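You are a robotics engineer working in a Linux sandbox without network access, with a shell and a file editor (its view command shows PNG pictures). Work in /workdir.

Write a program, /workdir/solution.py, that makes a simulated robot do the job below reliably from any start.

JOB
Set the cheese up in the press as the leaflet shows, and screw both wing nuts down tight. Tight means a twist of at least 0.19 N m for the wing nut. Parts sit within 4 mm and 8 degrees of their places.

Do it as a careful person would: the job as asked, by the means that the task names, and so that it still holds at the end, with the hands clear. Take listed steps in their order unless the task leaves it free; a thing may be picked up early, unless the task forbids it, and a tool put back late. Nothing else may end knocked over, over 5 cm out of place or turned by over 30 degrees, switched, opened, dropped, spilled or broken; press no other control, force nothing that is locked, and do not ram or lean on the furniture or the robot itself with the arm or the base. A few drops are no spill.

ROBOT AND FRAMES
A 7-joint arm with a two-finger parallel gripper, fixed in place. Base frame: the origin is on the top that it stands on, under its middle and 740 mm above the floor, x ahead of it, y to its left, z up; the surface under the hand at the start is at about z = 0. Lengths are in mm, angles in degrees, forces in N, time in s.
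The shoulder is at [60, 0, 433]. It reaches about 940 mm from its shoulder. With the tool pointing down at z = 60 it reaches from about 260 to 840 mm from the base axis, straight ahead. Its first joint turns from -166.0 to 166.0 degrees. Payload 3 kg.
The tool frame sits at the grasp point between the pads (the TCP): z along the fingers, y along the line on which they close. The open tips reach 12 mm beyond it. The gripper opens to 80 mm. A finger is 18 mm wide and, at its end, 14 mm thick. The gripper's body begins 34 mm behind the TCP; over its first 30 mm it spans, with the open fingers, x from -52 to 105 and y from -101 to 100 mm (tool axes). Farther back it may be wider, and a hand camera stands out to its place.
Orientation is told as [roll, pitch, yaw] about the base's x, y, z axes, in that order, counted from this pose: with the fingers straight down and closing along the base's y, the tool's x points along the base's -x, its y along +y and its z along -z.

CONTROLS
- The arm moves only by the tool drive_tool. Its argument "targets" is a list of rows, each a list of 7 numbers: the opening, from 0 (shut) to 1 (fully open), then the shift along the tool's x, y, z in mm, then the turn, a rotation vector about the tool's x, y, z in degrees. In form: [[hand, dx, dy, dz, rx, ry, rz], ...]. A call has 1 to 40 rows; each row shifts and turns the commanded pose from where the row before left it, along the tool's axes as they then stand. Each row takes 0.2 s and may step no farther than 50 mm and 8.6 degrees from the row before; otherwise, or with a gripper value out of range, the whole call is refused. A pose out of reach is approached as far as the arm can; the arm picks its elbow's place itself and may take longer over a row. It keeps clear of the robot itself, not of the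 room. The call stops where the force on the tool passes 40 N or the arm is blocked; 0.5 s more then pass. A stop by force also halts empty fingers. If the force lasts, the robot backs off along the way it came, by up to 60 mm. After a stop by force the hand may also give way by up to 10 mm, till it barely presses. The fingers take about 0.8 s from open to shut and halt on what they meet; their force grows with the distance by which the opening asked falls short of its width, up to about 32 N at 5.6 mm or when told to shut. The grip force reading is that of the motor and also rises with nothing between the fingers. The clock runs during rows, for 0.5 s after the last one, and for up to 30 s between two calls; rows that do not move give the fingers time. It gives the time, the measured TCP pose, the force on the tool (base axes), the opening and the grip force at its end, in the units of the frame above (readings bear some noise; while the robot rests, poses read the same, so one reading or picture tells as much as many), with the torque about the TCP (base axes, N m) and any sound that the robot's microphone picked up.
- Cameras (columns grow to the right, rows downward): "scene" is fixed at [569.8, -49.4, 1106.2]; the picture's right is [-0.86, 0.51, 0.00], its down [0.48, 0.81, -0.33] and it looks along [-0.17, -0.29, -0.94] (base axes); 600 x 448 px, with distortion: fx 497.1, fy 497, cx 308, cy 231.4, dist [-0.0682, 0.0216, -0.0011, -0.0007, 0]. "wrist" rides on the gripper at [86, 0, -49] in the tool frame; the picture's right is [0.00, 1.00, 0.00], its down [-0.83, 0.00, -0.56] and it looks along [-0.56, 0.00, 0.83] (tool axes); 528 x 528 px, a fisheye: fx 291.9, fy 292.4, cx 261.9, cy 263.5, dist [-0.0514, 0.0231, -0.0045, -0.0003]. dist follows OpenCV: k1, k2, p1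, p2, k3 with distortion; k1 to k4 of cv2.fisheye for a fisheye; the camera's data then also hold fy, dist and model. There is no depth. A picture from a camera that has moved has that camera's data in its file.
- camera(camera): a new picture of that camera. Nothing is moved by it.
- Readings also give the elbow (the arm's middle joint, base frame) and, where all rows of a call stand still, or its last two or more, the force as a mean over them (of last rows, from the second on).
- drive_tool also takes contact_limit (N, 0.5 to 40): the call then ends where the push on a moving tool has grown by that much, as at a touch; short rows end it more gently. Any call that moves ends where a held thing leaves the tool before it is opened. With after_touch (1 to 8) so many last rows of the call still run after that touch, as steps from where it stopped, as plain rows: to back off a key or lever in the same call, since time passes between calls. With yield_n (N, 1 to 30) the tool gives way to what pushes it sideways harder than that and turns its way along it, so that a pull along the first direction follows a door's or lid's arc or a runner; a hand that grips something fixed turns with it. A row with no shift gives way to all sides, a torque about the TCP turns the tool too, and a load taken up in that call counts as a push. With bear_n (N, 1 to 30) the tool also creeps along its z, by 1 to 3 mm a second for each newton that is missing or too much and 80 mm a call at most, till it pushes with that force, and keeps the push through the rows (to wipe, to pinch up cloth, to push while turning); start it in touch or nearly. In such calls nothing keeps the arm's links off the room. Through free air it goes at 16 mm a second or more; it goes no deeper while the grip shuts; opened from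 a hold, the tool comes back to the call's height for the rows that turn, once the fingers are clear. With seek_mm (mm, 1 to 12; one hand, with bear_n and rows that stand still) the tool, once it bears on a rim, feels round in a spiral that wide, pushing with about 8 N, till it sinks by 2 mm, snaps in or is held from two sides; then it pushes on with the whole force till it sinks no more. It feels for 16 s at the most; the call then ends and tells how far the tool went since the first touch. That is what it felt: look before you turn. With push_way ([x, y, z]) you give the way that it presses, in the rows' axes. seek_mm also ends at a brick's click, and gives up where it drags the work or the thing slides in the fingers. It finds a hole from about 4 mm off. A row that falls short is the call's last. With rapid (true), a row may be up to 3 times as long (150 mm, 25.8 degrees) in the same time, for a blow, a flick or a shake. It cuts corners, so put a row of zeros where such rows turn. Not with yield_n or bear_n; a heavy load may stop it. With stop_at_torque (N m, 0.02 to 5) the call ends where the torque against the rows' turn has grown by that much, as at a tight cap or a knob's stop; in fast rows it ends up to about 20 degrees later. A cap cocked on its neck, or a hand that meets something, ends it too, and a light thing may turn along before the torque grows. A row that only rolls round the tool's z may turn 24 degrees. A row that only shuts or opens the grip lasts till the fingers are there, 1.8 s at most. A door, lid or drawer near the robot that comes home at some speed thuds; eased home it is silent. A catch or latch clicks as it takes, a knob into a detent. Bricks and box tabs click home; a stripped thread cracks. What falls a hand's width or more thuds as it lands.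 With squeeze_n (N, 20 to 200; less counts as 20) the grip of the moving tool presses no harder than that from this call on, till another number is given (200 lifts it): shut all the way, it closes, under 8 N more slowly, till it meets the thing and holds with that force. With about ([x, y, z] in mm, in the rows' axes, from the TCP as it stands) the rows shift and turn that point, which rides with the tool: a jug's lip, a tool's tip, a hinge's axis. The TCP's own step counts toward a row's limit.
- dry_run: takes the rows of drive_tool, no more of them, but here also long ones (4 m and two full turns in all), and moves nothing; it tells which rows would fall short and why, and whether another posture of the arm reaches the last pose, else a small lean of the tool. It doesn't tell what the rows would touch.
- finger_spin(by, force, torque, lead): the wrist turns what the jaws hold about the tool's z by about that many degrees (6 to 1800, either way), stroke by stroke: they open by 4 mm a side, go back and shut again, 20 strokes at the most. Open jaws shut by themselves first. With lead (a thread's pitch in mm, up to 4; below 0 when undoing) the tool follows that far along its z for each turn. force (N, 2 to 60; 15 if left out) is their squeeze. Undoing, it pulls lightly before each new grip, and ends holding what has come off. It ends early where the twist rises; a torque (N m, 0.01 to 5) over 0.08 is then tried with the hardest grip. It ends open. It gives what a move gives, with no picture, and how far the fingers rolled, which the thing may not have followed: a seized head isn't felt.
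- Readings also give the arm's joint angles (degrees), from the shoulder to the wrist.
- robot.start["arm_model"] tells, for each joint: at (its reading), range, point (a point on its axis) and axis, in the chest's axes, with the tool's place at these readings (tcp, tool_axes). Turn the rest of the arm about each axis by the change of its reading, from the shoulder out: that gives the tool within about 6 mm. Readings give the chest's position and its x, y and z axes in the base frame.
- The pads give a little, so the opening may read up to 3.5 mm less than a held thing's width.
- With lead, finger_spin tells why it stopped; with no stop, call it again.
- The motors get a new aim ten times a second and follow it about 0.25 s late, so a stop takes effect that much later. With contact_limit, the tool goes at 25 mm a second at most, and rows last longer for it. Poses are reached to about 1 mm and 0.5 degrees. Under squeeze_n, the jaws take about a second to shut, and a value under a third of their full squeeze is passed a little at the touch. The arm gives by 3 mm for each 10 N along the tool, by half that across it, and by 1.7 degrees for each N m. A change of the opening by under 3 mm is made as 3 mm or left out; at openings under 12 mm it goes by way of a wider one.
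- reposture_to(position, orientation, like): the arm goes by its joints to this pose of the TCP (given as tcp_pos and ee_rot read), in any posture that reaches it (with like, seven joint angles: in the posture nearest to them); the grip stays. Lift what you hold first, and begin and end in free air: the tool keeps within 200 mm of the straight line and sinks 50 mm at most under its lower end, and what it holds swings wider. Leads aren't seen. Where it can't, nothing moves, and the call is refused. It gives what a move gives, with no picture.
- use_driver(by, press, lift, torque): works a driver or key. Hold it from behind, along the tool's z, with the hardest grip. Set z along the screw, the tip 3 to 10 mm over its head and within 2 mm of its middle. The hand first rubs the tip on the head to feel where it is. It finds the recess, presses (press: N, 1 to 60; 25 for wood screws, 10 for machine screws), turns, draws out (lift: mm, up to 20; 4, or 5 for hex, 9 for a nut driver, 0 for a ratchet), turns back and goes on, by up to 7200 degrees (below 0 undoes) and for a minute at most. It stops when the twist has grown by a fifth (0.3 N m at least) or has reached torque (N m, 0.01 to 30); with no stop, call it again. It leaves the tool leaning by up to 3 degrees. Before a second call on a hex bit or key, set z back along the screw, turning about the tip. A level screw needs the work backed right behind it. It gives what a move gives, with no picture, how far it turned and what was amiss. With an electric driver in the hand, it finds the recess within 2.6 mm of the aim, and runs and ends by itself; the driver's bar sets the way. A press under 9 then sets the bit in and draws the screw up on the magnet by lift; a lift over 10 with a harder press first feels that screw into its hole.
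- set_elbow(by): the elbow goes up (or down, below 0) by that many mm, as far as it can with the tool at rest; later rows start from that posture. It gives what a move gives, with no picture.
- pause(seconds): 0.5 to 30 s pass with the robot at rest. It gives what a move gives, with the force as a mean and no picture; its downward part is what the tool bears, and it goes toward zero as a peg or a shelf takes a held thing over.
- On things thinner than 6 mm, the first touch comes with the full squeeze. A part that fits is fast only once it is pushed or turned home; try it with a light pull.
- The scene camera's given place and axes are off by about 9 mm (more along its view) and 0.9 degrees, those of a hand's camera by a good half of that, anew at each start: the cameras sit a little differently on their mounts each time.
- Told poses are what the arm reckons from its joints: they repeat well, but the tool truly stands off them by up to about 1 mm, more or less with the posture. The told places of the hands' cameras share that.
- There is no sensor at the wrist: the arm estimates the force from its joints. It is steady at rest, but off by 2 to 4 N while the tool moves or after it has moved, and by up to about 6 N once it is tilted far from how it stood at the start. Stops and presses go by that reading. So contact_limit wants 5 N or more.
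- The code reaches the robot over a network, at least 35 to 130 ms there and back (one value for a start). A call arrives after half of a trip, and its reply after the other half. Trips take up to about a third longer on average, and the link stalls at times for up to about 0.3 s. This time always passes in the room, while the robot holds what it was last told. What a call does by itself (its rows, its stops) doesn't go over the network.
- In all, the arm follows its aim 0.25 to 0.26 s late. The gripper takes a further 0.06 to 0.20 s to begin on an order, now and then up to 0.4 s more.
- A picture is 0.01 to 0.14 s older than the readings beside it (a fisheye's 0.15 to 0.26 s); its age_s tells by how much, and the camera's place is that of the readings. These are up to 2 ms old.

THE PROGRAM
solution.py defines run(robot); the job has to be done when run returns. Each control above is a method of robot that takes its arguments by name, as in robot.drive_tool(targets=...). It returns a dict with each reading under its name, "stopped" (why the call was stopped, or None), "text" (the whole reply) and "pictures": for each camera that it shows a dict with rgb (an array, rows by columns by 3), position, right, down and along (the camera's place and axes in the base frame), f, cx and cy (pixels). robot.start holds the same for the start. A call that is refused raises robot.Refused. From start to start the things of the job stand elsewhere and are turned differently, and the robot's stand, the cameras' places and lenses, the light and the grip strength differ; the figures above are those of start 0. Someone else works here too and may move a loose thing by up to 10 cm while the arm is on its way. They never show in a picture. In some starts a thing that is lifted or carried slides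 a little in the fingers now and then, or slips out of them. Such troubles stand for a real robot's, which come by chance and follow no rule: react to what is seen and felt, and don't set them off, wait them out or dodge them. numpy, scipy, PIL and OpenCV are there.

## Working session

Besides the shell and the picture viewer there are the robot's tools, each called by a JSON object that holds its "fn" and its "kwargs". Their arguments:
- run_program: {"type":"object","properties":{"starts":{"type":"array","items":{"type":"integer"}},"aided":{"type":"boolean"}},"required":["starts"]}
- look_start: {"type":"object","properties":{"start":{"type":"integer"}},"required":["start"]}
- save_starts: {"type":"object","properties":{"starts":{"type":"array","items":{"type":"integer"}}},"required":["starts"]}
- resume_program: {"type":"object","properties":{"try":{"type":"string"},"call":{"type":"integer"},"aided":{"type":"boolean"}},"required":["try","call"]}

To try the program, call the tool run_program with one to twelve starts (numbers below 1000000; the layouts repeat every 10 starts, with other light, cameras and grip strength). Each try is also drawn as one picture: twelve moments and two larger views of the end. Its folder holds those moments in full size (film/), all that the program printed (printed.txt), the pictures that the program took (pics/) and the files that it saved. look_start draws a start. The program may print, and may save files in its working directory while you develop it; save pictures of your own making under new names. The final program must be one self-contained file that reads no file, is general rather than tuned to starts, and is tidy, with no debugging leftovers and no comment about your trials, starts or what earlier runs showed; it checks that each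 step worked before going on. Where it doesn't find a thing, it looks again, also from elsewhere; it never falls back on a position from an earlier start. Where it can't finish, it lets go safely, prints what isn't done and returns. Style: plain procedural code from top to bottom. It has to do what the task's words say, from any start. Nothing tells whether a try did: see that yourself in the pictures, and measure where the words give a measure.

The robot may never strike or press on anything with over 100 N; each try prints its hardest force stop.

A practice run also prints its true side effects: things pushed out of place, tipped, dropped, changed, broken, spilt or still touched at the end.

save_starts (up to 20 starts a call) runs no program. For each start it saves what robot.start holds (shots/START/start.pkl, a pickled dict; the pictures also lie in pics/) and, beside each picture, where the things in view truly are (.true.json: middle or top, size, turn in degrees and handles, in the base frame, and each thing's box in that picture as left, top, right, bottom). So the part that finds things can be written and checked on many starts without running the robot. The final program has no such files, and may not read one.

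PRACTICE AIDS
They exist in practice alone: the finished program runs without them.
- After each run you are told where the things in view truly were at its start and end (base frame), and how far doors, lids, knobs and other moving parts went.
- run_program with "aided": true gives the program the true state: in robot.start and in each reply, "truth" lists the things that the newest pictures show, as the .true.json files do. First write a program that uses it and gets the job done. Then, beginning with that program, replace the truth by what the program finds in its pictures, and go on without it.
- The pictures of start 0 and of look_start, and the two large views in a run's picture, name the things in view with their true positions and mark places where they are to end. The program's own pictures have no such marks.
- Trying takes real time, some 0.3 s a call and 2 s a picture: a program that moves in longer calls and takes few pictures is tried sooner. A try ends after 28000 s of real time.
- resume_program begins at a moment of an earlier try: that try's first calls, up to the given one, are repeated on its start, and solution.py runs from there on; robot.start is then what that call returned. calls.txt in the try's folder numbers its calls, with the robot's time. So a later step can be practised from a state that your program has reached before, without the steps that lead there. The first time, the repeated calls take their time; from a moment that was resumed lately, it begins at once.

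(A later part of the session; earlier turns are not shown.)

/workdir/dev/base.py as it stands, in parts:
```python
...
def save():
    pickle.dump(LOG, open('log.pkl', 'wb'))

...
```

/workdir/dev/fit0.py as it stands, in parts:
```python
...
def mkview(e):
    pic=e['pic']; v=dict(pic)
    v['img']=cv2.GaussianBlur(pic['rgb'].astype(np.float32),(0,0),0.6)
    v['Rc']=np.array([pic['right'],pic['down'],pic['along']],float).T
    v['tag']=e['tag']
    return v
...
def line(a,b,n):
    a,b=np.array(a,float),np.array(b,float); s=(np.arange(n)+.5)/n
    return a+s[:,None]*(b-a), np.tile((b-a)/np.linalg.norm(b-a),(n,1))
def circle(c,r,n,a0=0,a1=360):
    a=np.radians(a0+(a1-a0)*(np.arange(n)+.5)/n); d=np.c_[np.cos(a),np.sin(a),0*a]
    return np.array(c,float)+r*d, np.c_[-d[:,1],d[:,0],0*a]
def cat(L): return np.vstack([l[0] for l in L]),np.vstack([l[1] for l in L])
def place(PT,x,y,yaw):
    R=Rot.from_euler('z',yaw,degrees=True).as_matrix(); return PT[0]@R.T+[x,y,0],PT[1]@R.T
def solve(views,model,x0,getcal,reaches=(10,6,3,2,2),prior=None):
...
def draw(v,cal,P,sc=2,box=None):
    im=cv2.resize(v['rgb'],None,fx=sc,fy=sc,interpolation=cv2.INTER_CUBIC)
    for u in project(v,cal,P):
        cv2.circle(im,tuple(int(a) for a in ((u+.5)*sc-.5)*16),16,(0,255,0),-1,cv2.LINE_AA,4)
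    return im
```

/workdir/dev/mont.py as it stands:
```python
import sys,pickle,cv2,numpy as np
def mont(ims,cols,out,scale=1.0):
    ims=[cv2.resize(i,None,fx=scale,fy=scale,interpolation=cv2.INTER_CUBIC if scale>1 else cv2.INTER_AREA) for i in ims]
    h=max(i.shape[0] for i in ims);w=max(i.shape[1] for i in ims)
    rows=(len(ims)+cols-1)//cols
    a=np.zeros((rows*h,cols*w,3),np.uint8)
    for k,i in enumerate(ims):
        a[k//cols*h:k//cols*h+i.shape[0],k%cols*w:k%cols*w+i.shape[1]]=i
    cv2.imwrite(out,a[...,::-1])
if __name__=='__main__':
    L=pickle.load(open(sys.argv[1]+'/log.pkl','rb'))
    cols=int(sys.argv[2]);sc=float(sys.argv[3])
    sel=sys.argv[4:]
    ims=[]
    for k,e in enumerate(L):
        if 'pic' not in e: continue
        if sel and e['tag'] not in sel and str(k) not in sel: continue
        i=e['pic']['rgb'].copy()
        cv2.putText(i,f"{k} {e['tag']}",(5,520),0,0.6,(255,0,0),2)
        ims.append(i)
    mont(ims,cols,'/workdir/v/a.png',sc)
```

View /workdir/v/a.png

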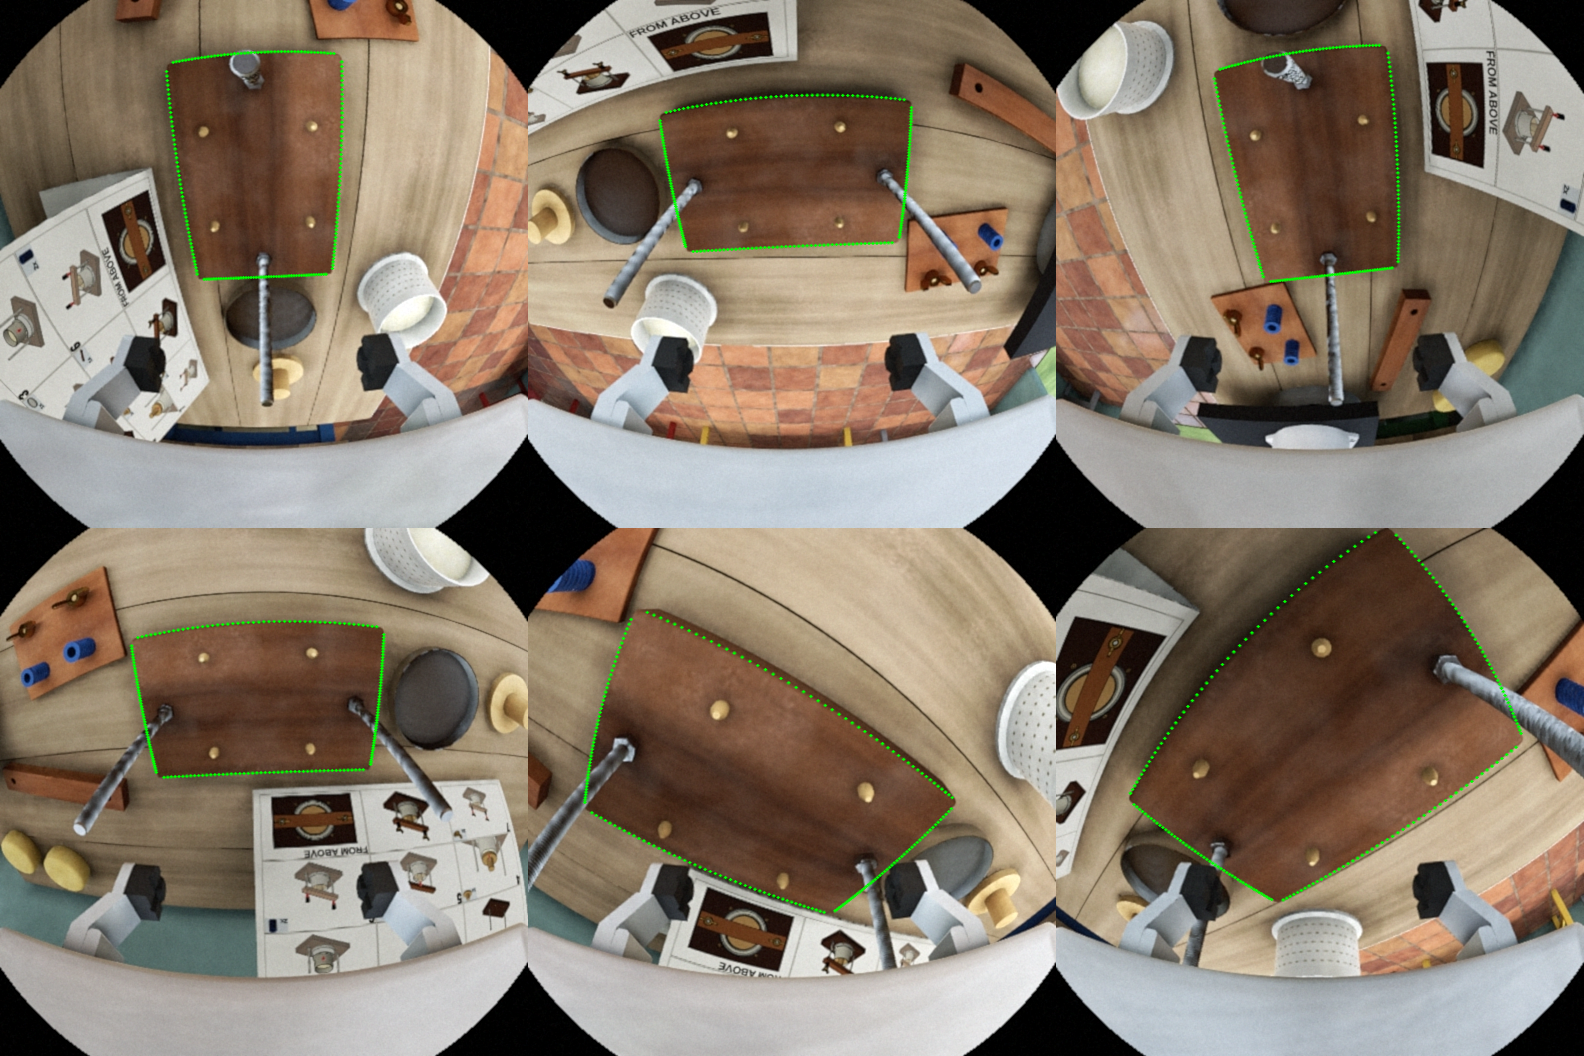

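```bash
cd /workdir/dev; cat > g2.py <<'EOF'
from fit0 import *
np.set_printoptions(precision=2,suppress=True,linewidth=200)
L=pickle.load(open('../runs/004_start9/log.pkl','rb'))
V=[mkview(e) for e in L if e['tag'].startswith('cal')]
def sil(c,r,z0,z1,eye,n,r1=None):
    d=eye[:2]-c; D=np.linalg.norm(d); a=np.arctan2(d[1],d[0]); b=np.arccos(min(1,r/D)); r1=r if r1 is None else r1
    return [line(np.r_[c+r*np.array([np.cos(a+s*b),np.sin(a+s*b)]),z0],np.r_[c+r1*np.array([np.cos(a+s*b),np.sin(a+s*b)]),z1],n) for s in (1,-1)]
def az(c,eye): return np.degrees(np.arctan2(eye[1]-c[1],eye[0]-c[0]))
def model(x,v,xs):
    cx,cy,yaw,h,a,b,rx,rr,rt=x[6:15]
    out=[]
    C=[(a,b),(-a,b),(-a,-b),(a,-b)]
    for i in range(4):
        p,q=np.array(C[i]),np.array(C[(i+1)%4]); d=(q-p)/np.linalg.norm(q-p)
        out.append(line(np.r_[p+6*d,h],np.r_[q-6*d,h],40))
    out=[place(cat(out),cx,cy,yaw)]
    eye=v['position']
    for s in (1,-1):
        c=np.array([cx,cy])+s*rx*np.array([np.cos(np.radians(yaw)),np.sin(np.radians(yaw))])
        out+=sil(c,rr,100,215,eye,20)
        A=az(c,eye)+180
        out.append(circle(np.r_[c,220],rt,12,A-50,A+50))
    return cat(out)
x=solve(V,model,[2.9,0,0,-.3,-.45,1.3,540.8,-59.2,1.4,25,130,85,100,5,4.5],lambda x:x[:6],prior=lambda x:np.r_[x[:3]/20,x[3:6]/5],reaches=(8,6,3,3,2,2))
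print(x)
np.save('cal9.npy',x)
cal=x[:6]
L3=pickle.load(open('../runs/003_start9/log.pkl','rb'))
W={e['tag']:mkview(e) for e in L3}
ims=[draw(v,x[:6],model(x,v,x)[0],1) for v in V[1:3]]
def fit(name,vs,m,x0,**k):
    y=solve(vs,m,x0,lambda y:cal,**k);print(name,y); ims.append(draw(vs[0],cal,m(y,vs[0],y)[0],1)); return y
fit('spring top',[W['peg2'],W['peg']],lambda y,v,s:cat([circle(y[:3],y[3],30,az(y,v['position'])+100,az(y,v['position'])+260),circle(y[:3],y[4],30)]),[341,23,46,12,6.5],reaches=(4,3,2))
fit('mould rim',[W['mould'],V[5],V[1]],lambda y,v,s:cat([circle(y[:3],y[3],60,az(y,v['position'])+100,az(y,v['position'])+260)]),[714,143,85,51],reaches=(6,4,3,2))
fit('mould rim in/out',[W['mould']],lambda y,v,s:cat([circle([y[0],y[1],85],y[2],60,az(y,v['position'])+90,az(y,v['position'])+270),circle([y[0],y[1],85],y[3],60,az(y,v['position'])-60,az(y,v['position'])+60),circle([y[0],y[1],y[4]],y[3],60,az(y,v['position'])+120,az(y,v['position'])+240)]),[714,143,51,48,62],reaches=(6,4,3,2))
fit('pan rim',[W['pan'],W['foll'],W['mould']],lambda y,v,s:cat([circle(y[:3],y[3],60,az(y,v['position'])+100,az(y,v['position'])+260)]),[761,-46,20,68],reaches=(6,4,3,2))
fit('foll',[W['foll'],W['pan']],lambda y,v,s:cat([circle([y[0],y[1],60],y[2],40),circle([y[0],y[1],y[3]],47,60,az(y,v['position'])-110,az(y,v['position'])+110)]),[908,-30,17,14],reaches=(6,4,3,2))
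def barm(y,v,s):
    return place(cat([line([-120,y[4],y[3]],[120,y[4],y[3]],40),line([-120,-y[4],y[3]],[120,-y[4],y[3]],40),line([125,-18,y[3]],[125,18,y[3]],10),circle([y[5],0,y[3]],y[6],20)]),*y[:3])
fit('bar',[W['bar']],barm,[228,-166,-10,24,21,100,6],reaches=(6,4,3,2))
def pinm(y,v,s):
    return place(cat([circle([y[0]*a,y[1]*b,y[2]],y[3],10,az([541+50*a,-59+50*b],v['position'])+120,az([541+50*a,-59+50*b],v['position'])+240) for a in (1,-1) for b in (1,-1)]+[circle([y[0]*a,y[1]*b,x[9]],y[4],10,az([541+50*a,-59+50*b],v['position'])-60,az([541+50*a,-59+50*b],v['position'])+60) for a in (1,-1) for b in (1,-1)]),*x[6:9])
fit('pins',V[::-1],pinm,[52,52,36,2.5,5],reaches=(6,4,3,2))
mont(ims,3,'../v/a.png')
EOF
python3 g2.py
```

```text
n 1196 median 0.184
[  1.62   0.2   -6.3   -0.29  -0.11   0.89 540.93 -59.36   1.91  25.28 129.21  84.52  99.74   5.13   9.39]
n 72 median 0.109
spring top [340.36  23.17  41.55  11.63   6.22]
n 98 median 0.101
mould rim [718.83 144.06  77.03  54.78]
n 101 median 0.14
mould rim in/out [712.75 144.26  50.91  49.17  61.41]
n 100 median 0.226
pan rim [765.43 -45.72  13.99  69.28]
n 64 median 0.087
foll [909.87 -30.54  26.32  11.47]
n 62 median 0.102
bar [ 164.72 -153.29   -9.98   72.24   12.05  110.41    3.49]
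n 399 median 0.218
pins [52.88 52.87 38.38  2.44  4.07]
```

View /workdir/v/a.png

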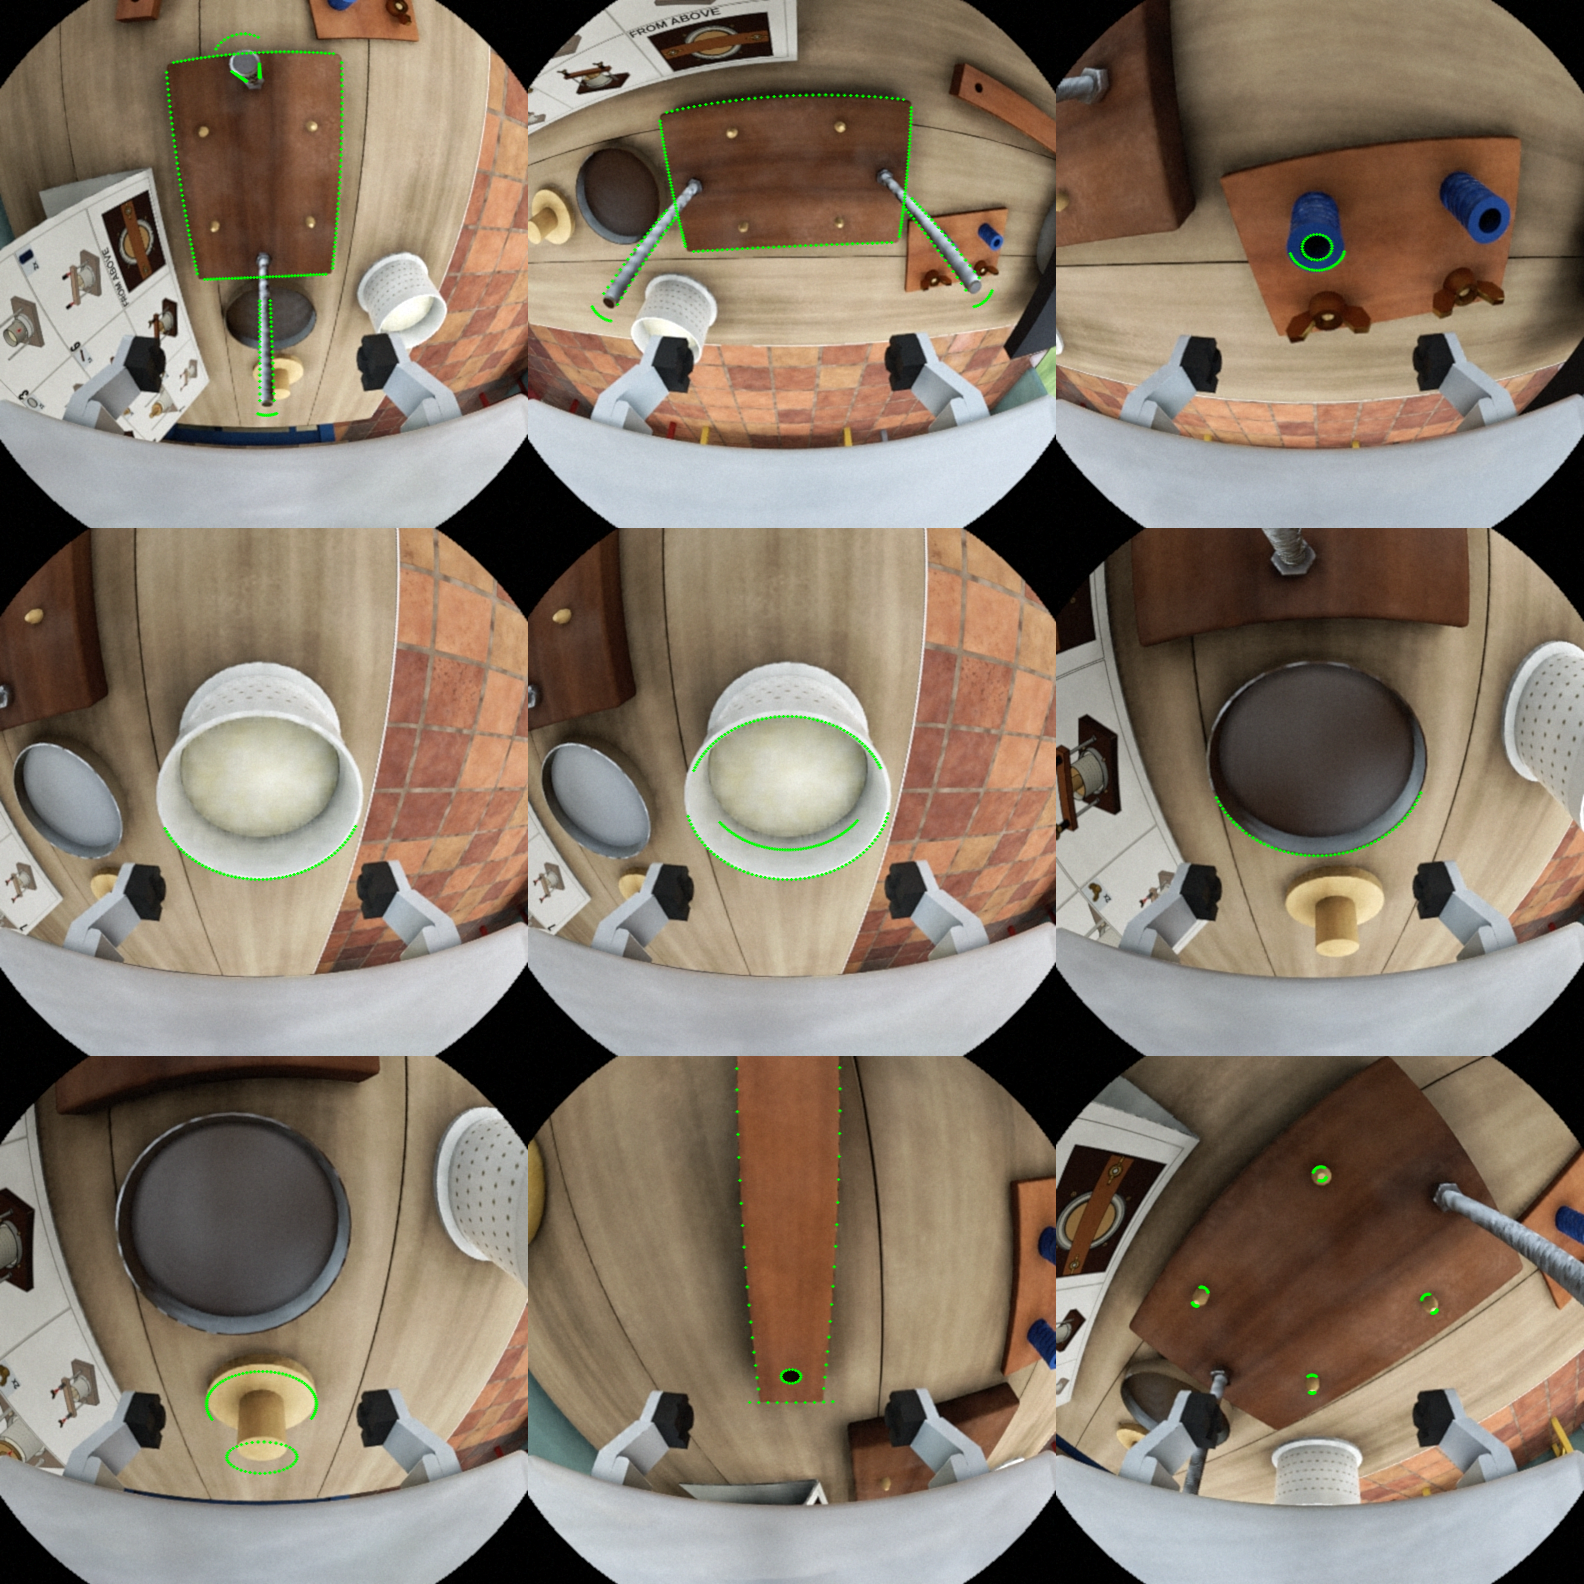

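```bash
cd /workdir/dev; sed -i 's/\[2.9,0,0,-.3,-.45,1.3,540.8,-59.2,1.4,25,130,85,100,5,4.5\],lambda x:x\[:6\],prior=lambda x:np.r_\[x\[:3\]\/20,x\[3:6\]\/5\]/[1.6,2.8,-10.3,-.3,-.1,.9,540.9,-59.3,1.9,30,129.3,84.5,100,5,4.5],lambda x:x[:6],prior=lambda x:np.r_[x[:3]\/20,x[3:6]\/5,(x[9]-30)*30]/; s/reaches=(8,6,3,3,2,2)/reaches=(3,3,2,2)/' g2.py
sed -i "s/\[714,143,51,48,62\]/[714,143,51,48,55]/; s/fit('bar',\[W\['bar'\]\],barm,\[228,-166,-10,24,21,100,6\]/fit('bar',[W['bar']],lambda y,v,s:barm(np.r_[y[:3],24,y[4:]],v,s),[228,-166,-10,24,21,100,6]/; s/\[52,52,36,2.5,5\]/[53,53,43,2.5,4]/" g2.py; python3 g2.py
```

```text
n 1225 median 0.197
[  1.6    2.85 -10.2   -0.29  -0.09   0.85 540.9  -59.38   1.95  30.   129.2   84.53  99.75   5.12   4.04]
n 86 median 0.106
spring top [341.1   23.76  45.89  12.     6.42]
n 92 median 0.121
mould rim [718.76 144.11  81.72  54.87]
n 140 median 0.15
mould rim in/out [716.36 144.17  53.21  51.06  46.8 ]
n 109 median 0.369
pan rim [760.85 -43.99  24.13  63.74]
n 84 median 0.209
foll [902.52 -30.19  18.25  16.18]
n 77 median 0.182
bar [   228.23   -164.62     -9.92 628956.66     20.73     99.78      6.06]
n 400 median 0.217
pins [52.88 52.89 43.04  2.48  4.07]
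```

```bash
cd /workdir/dev; cat > p0_head.py <<'EOF'
"""Set the cheese up in the press and screw both wing nuts down.

The leaflet's order: whey pan between the pins, mould in the pan, follower on
the curd, bar over both rods, a spring on each rod, a wing nut on each rod.
Lengths are in mm, angles in degrees; poses are 4 x 4 matrices in the base frame.
"""
import itertools

import cv2
import numpy as np
from scipy.optimize import least_squares
from scipy.spatial.transform import Rotation

# ---------------------------------------------------------------- the things

DECK = 30.0
ROD_X = 100.0
ROD_TOP = 220.0
BOARD_TOP = 10.0
PAN_FLOOR = 1.5
CURD_TOP = 50.0

# A tube is (x, y, inner radius, outer radius, bottom, top); a box is (x, y,
# half length, half width, bottom, top). A thing's origin is under its middle.
TUBES = {
    "press": [(x, 0, 0, 5, DECK, ROD_TOP) for x in (-ROD_X, ROD_X)]
    + [(x, y, 0, 3.8, DECK, 42) for x in (-52.9, 52.9) for y in (-52.9, 52.9)],
    "pan": [(0, 0, 66.5, 68, 0, 20), (0, 0, 0, 66.5, 0, PAN_FLOOR)],
    "mould": [(0, 0, 49.5, 52.5, 0, 85), (0, 0, 0, 60, 0, 4), (0, 0, 0, 49.5, 0, CURD_TOP)],
    "follower": [(0, 0, 0, 47, 0, 16), (0, 0, 0, 18, 16, 60)],
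    "spring": [(0, 0, 6.4, 12, 0, 36)],
    "nut": [(0, 0, 5, 9.5, 0, 14)],
}
BOXES = {
    "press": [(0, 0, 129.3, 84.5, 0, DECK)],
    "bar": [(0, 0, 124.8, 20.8, 0, 24)],
    "board": [(0, 0, 85, 60, 0, BOARD_TOP)],
    "nut": [(x, 0, 8, 1.8, 8, 26) for x in (-18, 18)],
    "stand": [(-15, 47, 175, 175, 65, 100), (10, 0, 125, 100, 100, 240), (-140, 160, 30, 30, 100, 1200)],
    "leaflet": [(0, 96 - 24 * (i + 0.5), 210, 12, 0, 33 * (i + 1)) for i in range(8)],
}

state = {}
world = {}


class Trouble(Exception):
    """A step did not go as it should."""


# ---------------------------------------------------------------- geometry

def pose(xyz=(0, 0, 0), yaw=0.0, pitch=0.0, roll=0.0):
    frame = np.eye(4)
    frame[:3, :3] = Rotation.from_euler("xyz", [roll, pitch, yaw], degrees=True).as_matrix()
    frame[:3, 3] = xyz
    return frame


DOWN = np.diag([-1.0, 1.0, -1.0, 1.0])
inverse = np.linalg.inv


def hand_pose(xyz, yaw, lean=0.0):
    """Fingers down, the camera behind as seen along yaw; lean tips the fingers forward."""
    return pose(xyz, yaw, -lean) @ DOWN


def shifted(frame, by):
    return pose(by) @ frame


def raised(frame, by):
    return shifted(frame, (0, 0, by))


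def carry(frame, points):
    return np.asarray(points, float) @ frame[:3, :3].T + frame[:3, 3]


def heading(vector):
    return np.degrees(np.arctan2(vector[1], vector[0]))


def unit(angle):
    angle = np.radians(angle)
    return np.stack([np.cos(angle), np.sin(angle), 0 * angle], -1)


def wrap(angle, period=360.0):
    return (angle + period / 2) % period - period / 2


def tilt_of(frame):
    return np.degrees(np.arccos(min(1.0, abs(frame[2, 2]))))


def turn_between(a, b):
    return np.degrees(Rotation.from_matrix(a[:3, :3].T @ b[:3, :3]).as_rotvec())


def kind_of(name):
    return name.split()[0]


def distance_to(kind, points):
    """Signed distance of points, given in a thing's own frame, from that thing."""
    best = np.full(points.shape[:-1], np.inf)
    x, y, z = np.moveaxis(points, -1, 0)
    gaps = [[abs(x - cx) - a, abs(y - cy) - b, np.maximum(z0 - z, z - z1)]
            for cx, cy, a, b, z0, z1 in BOXES.get(kind, [])]
    for cx, cy, inner, outer, z0, z1 in TUBES.get(kind, []):
        r = np.hypot(x - cx, y - cy)
        gaps.append([np.maximum(r - outer, inner - r if inner else -outer), np.maximum(z0 - z, z - z1)])
    for gap in map(np.array, gaps):
        best = np.minimum(best, np.linalg.norm(np.maximum(gap, 0), axis=0) + np.minimum(gap.max(0), 0))
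    return best


def segment(a, b, spacing):
    """Points along a straight edge, each followed by the edge's direction."""
    a, b = np.array(a, float), np.array(b, float)
    length = np.linalg.norm(b - a)
    count = max(2, int(length / spacing))
    steps = (np.arange(count)[:, None] + 0.5) / count
    return np.c_[a + steps * (b - a), np.tile((b - a) / length, (count, 1))]


def ring(x, y, z, radius, spacing):
    count = max(16, int(2 * np.pi * radius / spacing))
    angles = np.arange(count) * 360.0 / count
    return np.c_[[x, y, z] + radius * unit(angles), unit(angles + 90)]


def rectangle(x, y, a, b, z, spacing):
    corners = [(x + a, y + b, z), (x - a, y + b, z), (x - a, y - b, z), (x + a, y - b, z)]
    return np.vstack([segment(corners[i - 1], corners[i], spacing) for i in range(4)])


def hull_points(kind):
    edges = [ring(x, y, z, r, 10) for x, y, _, r, *ends in TUBES.get(kind, []) for z in ends]
    edges += [rectangle(x, y, a, b, z, 10) for x, y, a, b, *ends in BOXES.get(kind, []) for z in ends]
    return np.vstack(edges)[:, :3]


EOF
cat > p1_arm.py <<'EOF'
# ---------------------------------------------------------------- the arm

# Balls (x, y, z, radius) that fill the hand, its camera and the last link, in tool axes.
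HAND_BALLS = np.array(
    [(0, y, -55, 22) for y in range(-81, 82, 18)]
    + [(0, y, -80, 30) for y in range(-75, 76, 25)]
    + [(-38, 0, -58, 18), (-38, 0, -84, 18), (92, 0, -62, 21), (58, 0, -77, 12), (0, -75, -138, 28)]
    + [(0, 0, z, 47) for z in (-140, -180, -220, -255)], float)
# Balls of the wrist and forearm: (back along the forearm, along joint 6's axis, radius).
ARM_BALLS = np.array([(0, 0, 50), (0, 55, 52), (60, 80, 42), (120, 85, 42), (180, 55, 50),
                      (240, 10, 58), (310, 0, 60)], float)
LIMIT_MARGIN = np.array([5, 5, 5, 1.5, 5, 2, 6])


def arm_at(joints):
    """A point and the axis of every joint, and the tool's pose."""
    model = state["arm"]
    turn, shift = np.eye(3), state["chest"]
    points, axes = [], []
    for axis, point, angle in zip(model["axis"], model["point"], np.radians(joints - model["at"])):
        points.append(turn @ point + shift)
        axes.append(turn @ axis)
        step = cv2.Rodrigues(axis * angle)[0]
        shift = shift + turn @ (point - step @ point)
        turn = turn @ step
    tool = np.eye(4)
    tool[:3, :3] = turn @ model["tool_axes"].T
    tool[:3, 3] = turn @ model["tcp"] + shift
    return np.array(points), np.array(axes), tool


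def joints_for(target, seed):
    """Joint angles near seed that put the tool at target, or None."""
    low, high = state["arm"]["range"].T + [LIMIT_MARGIN, -LIMIT_MARGIN]
    low[3] = 36.0
    stiffness = np.array([0.002, 0.002, 0.02, 0.002, 0.02, 0.002, 0.002])
    joints = np.clip(seed, low, high)
    for _ in range(40):
        points, axes, tool = arm_at(joints)
        twist = cv2.Rodrigues(target[:3, :3] @ tool[:3, :3].T)[0].ravel()
        error = np.r_[target[:3, 3] - tool[:3, 3], 200 * twist]
        jacobian = np.radians(np.r_[np.cross(axes, tool[:3, 3] - points).T, 200 * axes.T])
        push = jacobian.T @ error + stiffness ** 2 * (seed - joints)
        normal = jacobian.T @ jacobian + np.diag(stiffness ** 2 + 1e-5 * error @ error)
        step = np.linalg.solve(normal, push)
        free = ~(((joints <= low) & (step < 0)) | ((joints >= high) & (step > 0)))
        step[:] = 0
        step[free] = np.linalg.solve(normal[np.ix_(free, free)], push[free])
        joints = np.clip(joints + step * min(1, 20 / (abs(step).max() + 1e-9)), low, high)
        if abs(step).max() < 0.02:
            break
    return joints if np.linalg.norm(error) < 0.5 else None


def from_shoulder(xyz):
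    """Level distance and bearing of a point from the shoulder."""
    offset = np.asarray(xyz)[:2] - state["arm"]["point"][0][:2]
    return np.linalg.norm(offset), heading(offset)


def polar(distance, bearing, z):
    return np.r_[state["arm"]["point"][0][:2], z] + distance * unit(bearing)


def posture_for(target, folded=False):
    """Joint angles for a pose, elbow up. Folded, the hand hangs inside the wrist: for near things."""
    distance, bearing = from_shoulder(target[:3, 3])
    roll = bearing - heading(target[:3, 1]) + 90
    if folded:
        seed = [bearing + 5, 25, 10, 155, 150, -5, roll - 150]
    else:
        seed = [bearing, 25, 0, np.interp(distance, [300, 800], [160, 70]), 0, 25, roll]
    seed[6] = wrap(seed[6] + 45) - 45
    return joints_for(target, np.array(seed, float))


def clearance(joints, opening=80.0, ignore=(), grip=None):
    """The least distance of the arm, the hand and what it holds from the things around."""
    points, axes, tool = arm_at(joints)
    fingers = [(0, side * (opening / 2 + out), z, 9)
               for side in (-1, 1) for out, z in ((6, 3), (9, -12), (16, -26))]
    balls = np.r_[HAND_BALLS, fingers]
    centres = np.r_[carry(tool, balls[:, :3]),
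                    points[5] - ARM_BALLS[:, :1] * axes[4] + ARM_BALLS[:, 1:2] * axes[5]]
    radii = np.r_[balls[:, 3], ARM_BALLS[:, 2]]
    if grip:
        load = carry(tool @ grip[1], hull_points(kind_of(grip[0])))
        centres, radii = np.r_[centres, load], np.r_[radii, np.zeros(len(load))]
    height = centres[:, 2] - radii
    height[len(HAND_BALLS):len(balls)] = np.inf
    least = height.min()
    for name, frame in world.items():
        if name not in ignore:
            least = min(least, (distance_to(kind_of(name), carry(inverse(frame), centres)) - radii).min())
    return least


def swing_clearance(a, b):
    count = int(abs(b - a).max() / 2.5) + 2
    return min(clearance(q, state["gap"], grip=state["grip"]) for q in np.linspace(a, b, count))


def route_to(goal):
    """Postures to swing through, ending with goal, that keep clear of everything known."""
    start = state["joints"]
    needed = min(20, swing_clearance(start, start) - 2, swing_clearance(goal, goal) - 2)
    if swing_clearance(start, goal) >= needed:
        return [goal]
    stops = []
    for joints in (start, goal):
        tool = arm_at(joints)[2]
        distance, bearing = from_shoulder(tool[:3, 3])
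        for reach, z in ((np.clip(distance, 312, 740), 345), (np.clip(distance, 290, 700), 430), (312, 260)):
            above = tool.copy()
            above[:3, 3] = polar(reach, bearing, z)
            seed = joints.copy()
            if abs(joints[4]) > 90:
                above = hand_pose(above[:3, 3], bearing - joints[6])
                seed = np.array([bearing, 0, 0, 160, 0, 30, joints[6]])
            stops.append(joints_for(above, seed))
        if abs(joints[4]) > 90:
            stops.append(posture_for(hand_pose(polar(225, bearing, 215), bearing + 180), folded=True))
    stops = [q for q in stops if q is not None]
    routes = [[start, *via, goal] for count in (1, 2, 3) for via in itertools.permutations(stops, count)]
    routes.sort(key=lambda route: sum(abs(b - a).max() + 30 for a, b in zip(route, route[1:])))
    legs = {}
    for route in routes:
        for a, b in zip(route, route[1:]):
            if (id(a), id(b)) not in legs:
                legs[id(a), id(b)] = swing_clearance(a, b)
            if legs[id(a), id(b)] < needed:
                break
        else:
            return route[1:]
    raise Trouble("no clear way for the arm")


# ---------------------------------------------------------------- moving

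def note(reply):
    roll, pitch, yaw = reply["ee_rot"]
    state.update(tool=pose(reply["tcp_pos"], yaw, pitch, roll) @ DOWN, gap=reply["finger_gap"],
                 joints=np.array(reply["joint angles"], float), force=np.array(reply["contact_force"]),
                 torque=np.array(reply["torque"]))
    return reply


def drive(rows, **options):
    """Run rows of (shift, turn) with the present opening. Returns why it stopped, or None."""
    rows = [[state["opening"] / 80] + [float(v) for v in row] for row in rows]
    for first in range(0, len(rows), 40):
        reply = note(state["robot"].drive_tool(targets=rows[first:first + 40], **options))
        if reply["stopped"]:
            return reply["stopped"]
    return None


STILL = [0.0] * 6


def rows_to(target, step, start=None):
    start = state["tool"] if start is None else start
    shift, turn = target[:3, 3] - start[:3, 3], turn_between(start, target)
    count = int(max(np.linalg.norm(shift) / step, np.linalg.norm(turn) / min(8.0, step / 2))) + 1
    axes = [start[:3, :3] @ cv2.Rodrigues(np.radians(turn) * i / count)[0] for i in range(count)]
    return [np.r_[shift @ now, turn] / count for now in axes]


def move(target, step=25.0):
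    """Go straight to a pose through free air."""
    stopped = drive(rows_to(target, step))
    if stopped or np.linalg.norm(state["tool"][:3, 3] - target[:3, 3]) > 6:
        raise Trouble(f"the hand did not get to its place ({stopped})")


def move_exactly(target, step=25.0):
    move(target, step)
    for _ in range(3):
        if (np.linalg.norm(state["tool"][:3, 3] - target[:3, 3]) < 0.3
                and np.linalg.norm(turn_between(state["tool"], target)) < 0.2):
            break
        drive(rows_to(target, step) + [STILL])


def feel_to(target, step=2.0, limit=7.0):
    """Go slowly toward a pose; True if something was touched on the way."""
    return bool(drive(rows_to(target, step), contact_limit=limit))


def set_opening(width):
    state["opening"] = float(np.clip(width, 0, 80))
    drive([STILL])


def travel(goal):
    """Swing the arm to the joint angles goal."""
    if goal is None:
        raise Trouble("a place is out of reach")
    for joints in route_to(goal):
        tool = arm_at(joints)[2]
        angles = Rotation.from_matrix((tool @ DOWN)[:3, :3]).as_euler("xyz", degrees=True)
        reply = note(state["robot"].reposture_to(position=tool[:3, 3].tolist(), orientation=angles.tolist(),
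                                                 like=joints.tolist()))
        if reply["stopped"]:
            raise Trouble(f"the arm was stopped on its way ({reply['stopped']})")


def begin(robot):
    world.clear()
    world["stand"] = pose()
    state.clear()
    state.update(robot=robot, opening=80.0, grip=None, mount=np.eye(4),
                 arm={key: np.array(value, float) for key, value in robot.start["arm_model"].items()},
                 chest=np.array(robot.start["chest position"], float))
    state["arm"]["axis"] /= np.linalg.norm(state["arm"]["axis"], axis=1)[:, None]
    note(robot.start)


EOF
cat > off.py <<'EOF'
"""offline helpers"""
import pickle,json,glob,sys,time
import numpy as np
np.set_printoptions(precision=2,suppress=True,linewidth=200)
for f in sorted(glob.glob('/workdir/dev/p[0-9]_*.py')):
    exec(compile(open(f).read(),f,'exec'))
from mont import mont
NAMES={'press base':'press','whey pan':'pan','cheese mould':'mould','wooden follower':'follower','press bar':'bar','press spring':'spring','wing nut':'nut','peg board':'board','leaflet':'leaflet'}
def truth_world(things):
    W={}
    for o in things:
        n=NAMES.get(o['name'])
        if not n: continue
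        if n in('spring','nut'):
            n=n+(' 2' if n+' 1' in W else ' 1')
        W[n]=pose([o['centre'][0],o['centre'][1],o['foot_top_z'][0]],o['yaw'])
    return W
def layout(i):
    W={}
    for k in (i%10,i%10+10):
        for c in ('wrist','scene'):
            w=truth_world(json.load(open(f'/workdir/shots/{k}/pics/000_{c}.true.json'))['things'])
            if c=='scene' or True:
                for n in w:
                    if c=='scene' or n.split()[0] not in('spring','nut'): W[n]=w[n]
    return W
class Fake:
    def __init__(s,i): s.start=pickle.load(open(f'/workdir/shots/{i}/start.pkl','rb'))
def setup(i):
    begin(Fake(i)); world.update(layout(i))
EOF
cat > t1.py <<'EOF'
from off import *
for i in range(10):
    setup(i)
    print(i,sorted(world))
    if 'leaflet' in world: print('  leaflet in press',carry(inverse(world['press']),world['leaflet'][:3,3]), wrap(heading(world['leaflet'][:3,0])-heading(world['press'][:3,0])))
    for n in ('spring 1','spring 2','nut 1','nut 2'):
        p=world[n][:3,3];d,b=from_shoulder(p);yaw=heading(world[n][:3,0])
        if n[0]=='s': yaw=b+180
        out=[]
        for folded,y in ((False,yaw+180),(True,yaw)):
            for z in (23,100,200):
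                q=posture_for(hand_pose([p[0],p[1],z+(12 if n[0]=='s' else 0)],y),folded)
                out.append(None if q is None else round(clearance(q,40,ignore=[n,'board'])))
        print('  ',n,round(d),out,q)
t=time.time();posture_for(hand_pose([500,0,100],30));print(time.time()-t)
t=time.time();clearance(state['joints']);print(time.time()-t)
EOF
python3 t1.py
```

```text
0 ['bar', 'board', 'follower', 'leaflet', 'mould', 'nut 1', 'nut 2', 'pan', 'press', 'spring 1', 'spring 2', 'stand']
  leaflet in press [-201.04  257.66    0.  ] -9.0
   spring 1 278 [17, 46, 54, 22, 73, 105] [-84.68  12.03  48.74 147.61 159.   -25.91  24.55]
   spring 2 199 [None, None, None, 9, 34, 42] [-132.13   10.42  104.28  162.9   152.2   -22.05   36.5 ]
   nut 1 301 [8, 48, 111, 8, 48, 133] [-59.99  15.51  35.57 143.07 159.   -25.71  46.66]
   nut 2 221 [None, None, None, 9, 45, 51] [-79.22   7.74  65.41 158.01 159.   -19.99  58.82]
1 ['bar', 'board', 'follower', 'mould', 'nut 1', 'nut 2', 'pan', 'press', 'spring 1', 'spring 2', 'stand']
   spring 1 293 [22, 72, 78, 22, 73, 101] [-71.45  13.59  43.82 144.67 159.   -27.01  24.02]
   spring 2 213 [None, None, None, 22, 51, 57] [-118.34    7.71   91.14  159.55  159.    -21.96   27.07]
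   nut 1 302 [9, 49, 109, 9, 49, 144] [-50.7   15.71  35.27 142.73 159.   -25.86  33.61]
   nut 2 214 [None, None, None, 8, 49, 72] [-80.82   7.29  71.03 159.28 159.   -19.56  40.95]
2 ['bar', 'board', 'follower', 'mould', 'nut 1', 'nut 2', 'pan', 'press', 'spring 1', 'spring 2', 'stand']
   spring 1 277 [22, 73, 90, 22, 73, 90] [-29.18  12.02  48.66 147.63 159.   -25.89  24.56]
   spring 2 197 [None, None, None, 23, 63, 68] [-82.6   11.59 105.85 163.74 149.43 -22.34  40.22]
   nut 1 286 [9, 49, 75, 9, 49, 127] [ -5.73  13.94  38.18 145.85 159.   -24.58  33.87]
   nut 2 197 [None, None, None, 9, 40, 42] [-47.47   6.56  86.55 162.22 159.   -18.57  42.05]
3 ['bar', 'board', 'follower', 'mould', 'nut 1', 'nut 2', 'pan', 'press', 'spring 1', 'spring 2', 'stand']
   spring 1 296 [24, 68, 83, 24, 68, 83] [-55.85  13.89  43.03 144.14 159.   -27.19  23.92]
   spring 2 220 [None, None, None, 24, 74, 88] [-90.31   7.86  84.41 158.29 159.   -22.3   26.75]
   nut 1 323 [8, 49, 126, 8, 49, 126] [-34.62  18.03  32.35 138.69 159.   -27.51  49.24]
   nut 2 246 [9, 49, None, 9, 49, 105] [-42.36   9.87  50.51 153.33 159.   -21.67  61.36]
4 ['bar', 'board', 'follower', 'mould', 'nut 1', 'nut 2', 'pan', 'press', 'spring 1', 'spring 2', 'stand']
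   spring 1 286 [22, 59, 66, 22, 74, 112] [-78.06  12.82  46.05 146.11 159.   -26.47  24.26]
   spring 2 207 [None, None, None, 8, 35, 43] [-131.09    7.66   96.64  160.57  159.    -21.66   27.32]
   nut 1 285 [9, 49, 83, 9, 49, 133] [-57.45  13.83  38.47 146.03 159.   -24.53  26.45]
   nut 2 196 [None, None, None, 8, 49, 54] [-104.62    6.53   88.81  162.56  159.    -18.49   31.19]
5 ['bar', 'follower', 'mould', 'nut 1', 'nut 2', 'pan', 'press', 'spring 1', 'spring 2', 'stand']
   spring 1 299 [23, 74, 107, 23, 74, 107] [-38.03  14.24  42.19 143.49 159.   -27.44  23.81]
   spring 2 224 [None, 35, None, 27, 74, 95] [-81.3    8.01  80.74 157.53 159.   -22.55  26.57]
   nut 1 292 [9, 49, 104, 9, 49, 140] [-20.42  14.58  37.07 144.7  159.   -25.05  19.92]
   nut 2 203 [None, None, None, 9, 49, 72] [-64.48   6.74  81.3  161.28 159.   -18.89  21.73]
6 ['bar', 'board', 'follower', 'leaflet', 'mould', 'nut 1', 'nut 2', 'pan', 'press', 'spring 1', 'spring 2', 'stand']
  leaflet in press [-142.42  290.48    0.  ] -6.0
   spring 1 314 [23, 73, 124, 23, 73, 124] [-20.37  15.84  38.86 140.63 159.   -28.54  23.34]
   spring 2 236 [0, 42, None, 22, 74, 101] [-48.67   8.59  71.04 155.38 159.   -23.22  26.09]
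   nut 1 335 [9, 49, 124, 9, 49, 144] [ -1.92  19.41  31.01 136.31 159.   -28.52  42.26]
   nut 2 251 [-3, 33, None, 8, 49, 90] [-11.51  10.39  48.26 152.34 159.   -22.05  51.87]
7 ['bar', 'board', 'follower', 'mould', 'nut 1', 'nut 2', 'pan', 'press', 'spring 1', 'spring 2', 'stand']
   spring 1 340 [24, 73, 86, 24, 73, 86] [-12.75  18.83  34.46 135.38 159.   -30.63  22.52]
   spring 2 264 [20, 55, None, 23, 74, 122] [-26.91  10.79  54.07 150.1  159.   -25.01  25.03]
   nut 1 368 [9, 49, 144, 9, 49, None] None
   nut 2 290 [9, 49, 77, 9, 49, 125] [  1.6   14.31  37.54 145.2  159.   -24.85  57.49]
8 ['bar', 'board', 'follower', 'mould', 'nut 1', 'nut 2', 'pan', 'press', 'spring 1', 'spring 2', 'stand']
   spring 1 306 [23, 73, 87, 23, 73, 87] [ -6.03  14.95  40.61 142.19 159.   -27.95  23.6 ]
   spring 2 227 [None, 20, None, 21, 64, 74] [-40.41   8.13  78.21 156.97 159.   -22.74  26.44]
   nut 1 324 [9, 49, 95, 9, 49, 130] [ 13.48  18.09  32.3  138.57 159.   -27.59  40.28]
   nut 2 238 [None, 16, None, 9, 45, 63] [ -1.08   9.17  54.29 154.74 159.   -21.18  49.56]
9 ['bar', 'board', 'follower', 'leaflet', 'mould', 'nut 1', 'nut 2', 'pan', 'press', 'spring 1', 'spring 2', 'stand']
  leaflet in press [-196.48  218.99    0.  ] 1.0
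   spring 1 282 [22, 60, 78, 22, 60, 78] [-36.35  12.46  47.06 146.77 159.   -26.18  24.35]
   spring 2 202 [None, None, None, 22, 71, 76] [-90.05   9.1  101.66 161.93 155.23 -21.74  32.4 ]
   nut 1 289 [9, 49, 91, 9, 49, 94] [-14.09  14.21  37.64 145.37 159.   -24.75  31.91]
   nut 2 199 [None, None, None, 8, 49, 58] [-55.27   6.61  84.24 161.84 159.   -18.67  38.92]
0.0008993148803710938
0.0008842945098876953
```

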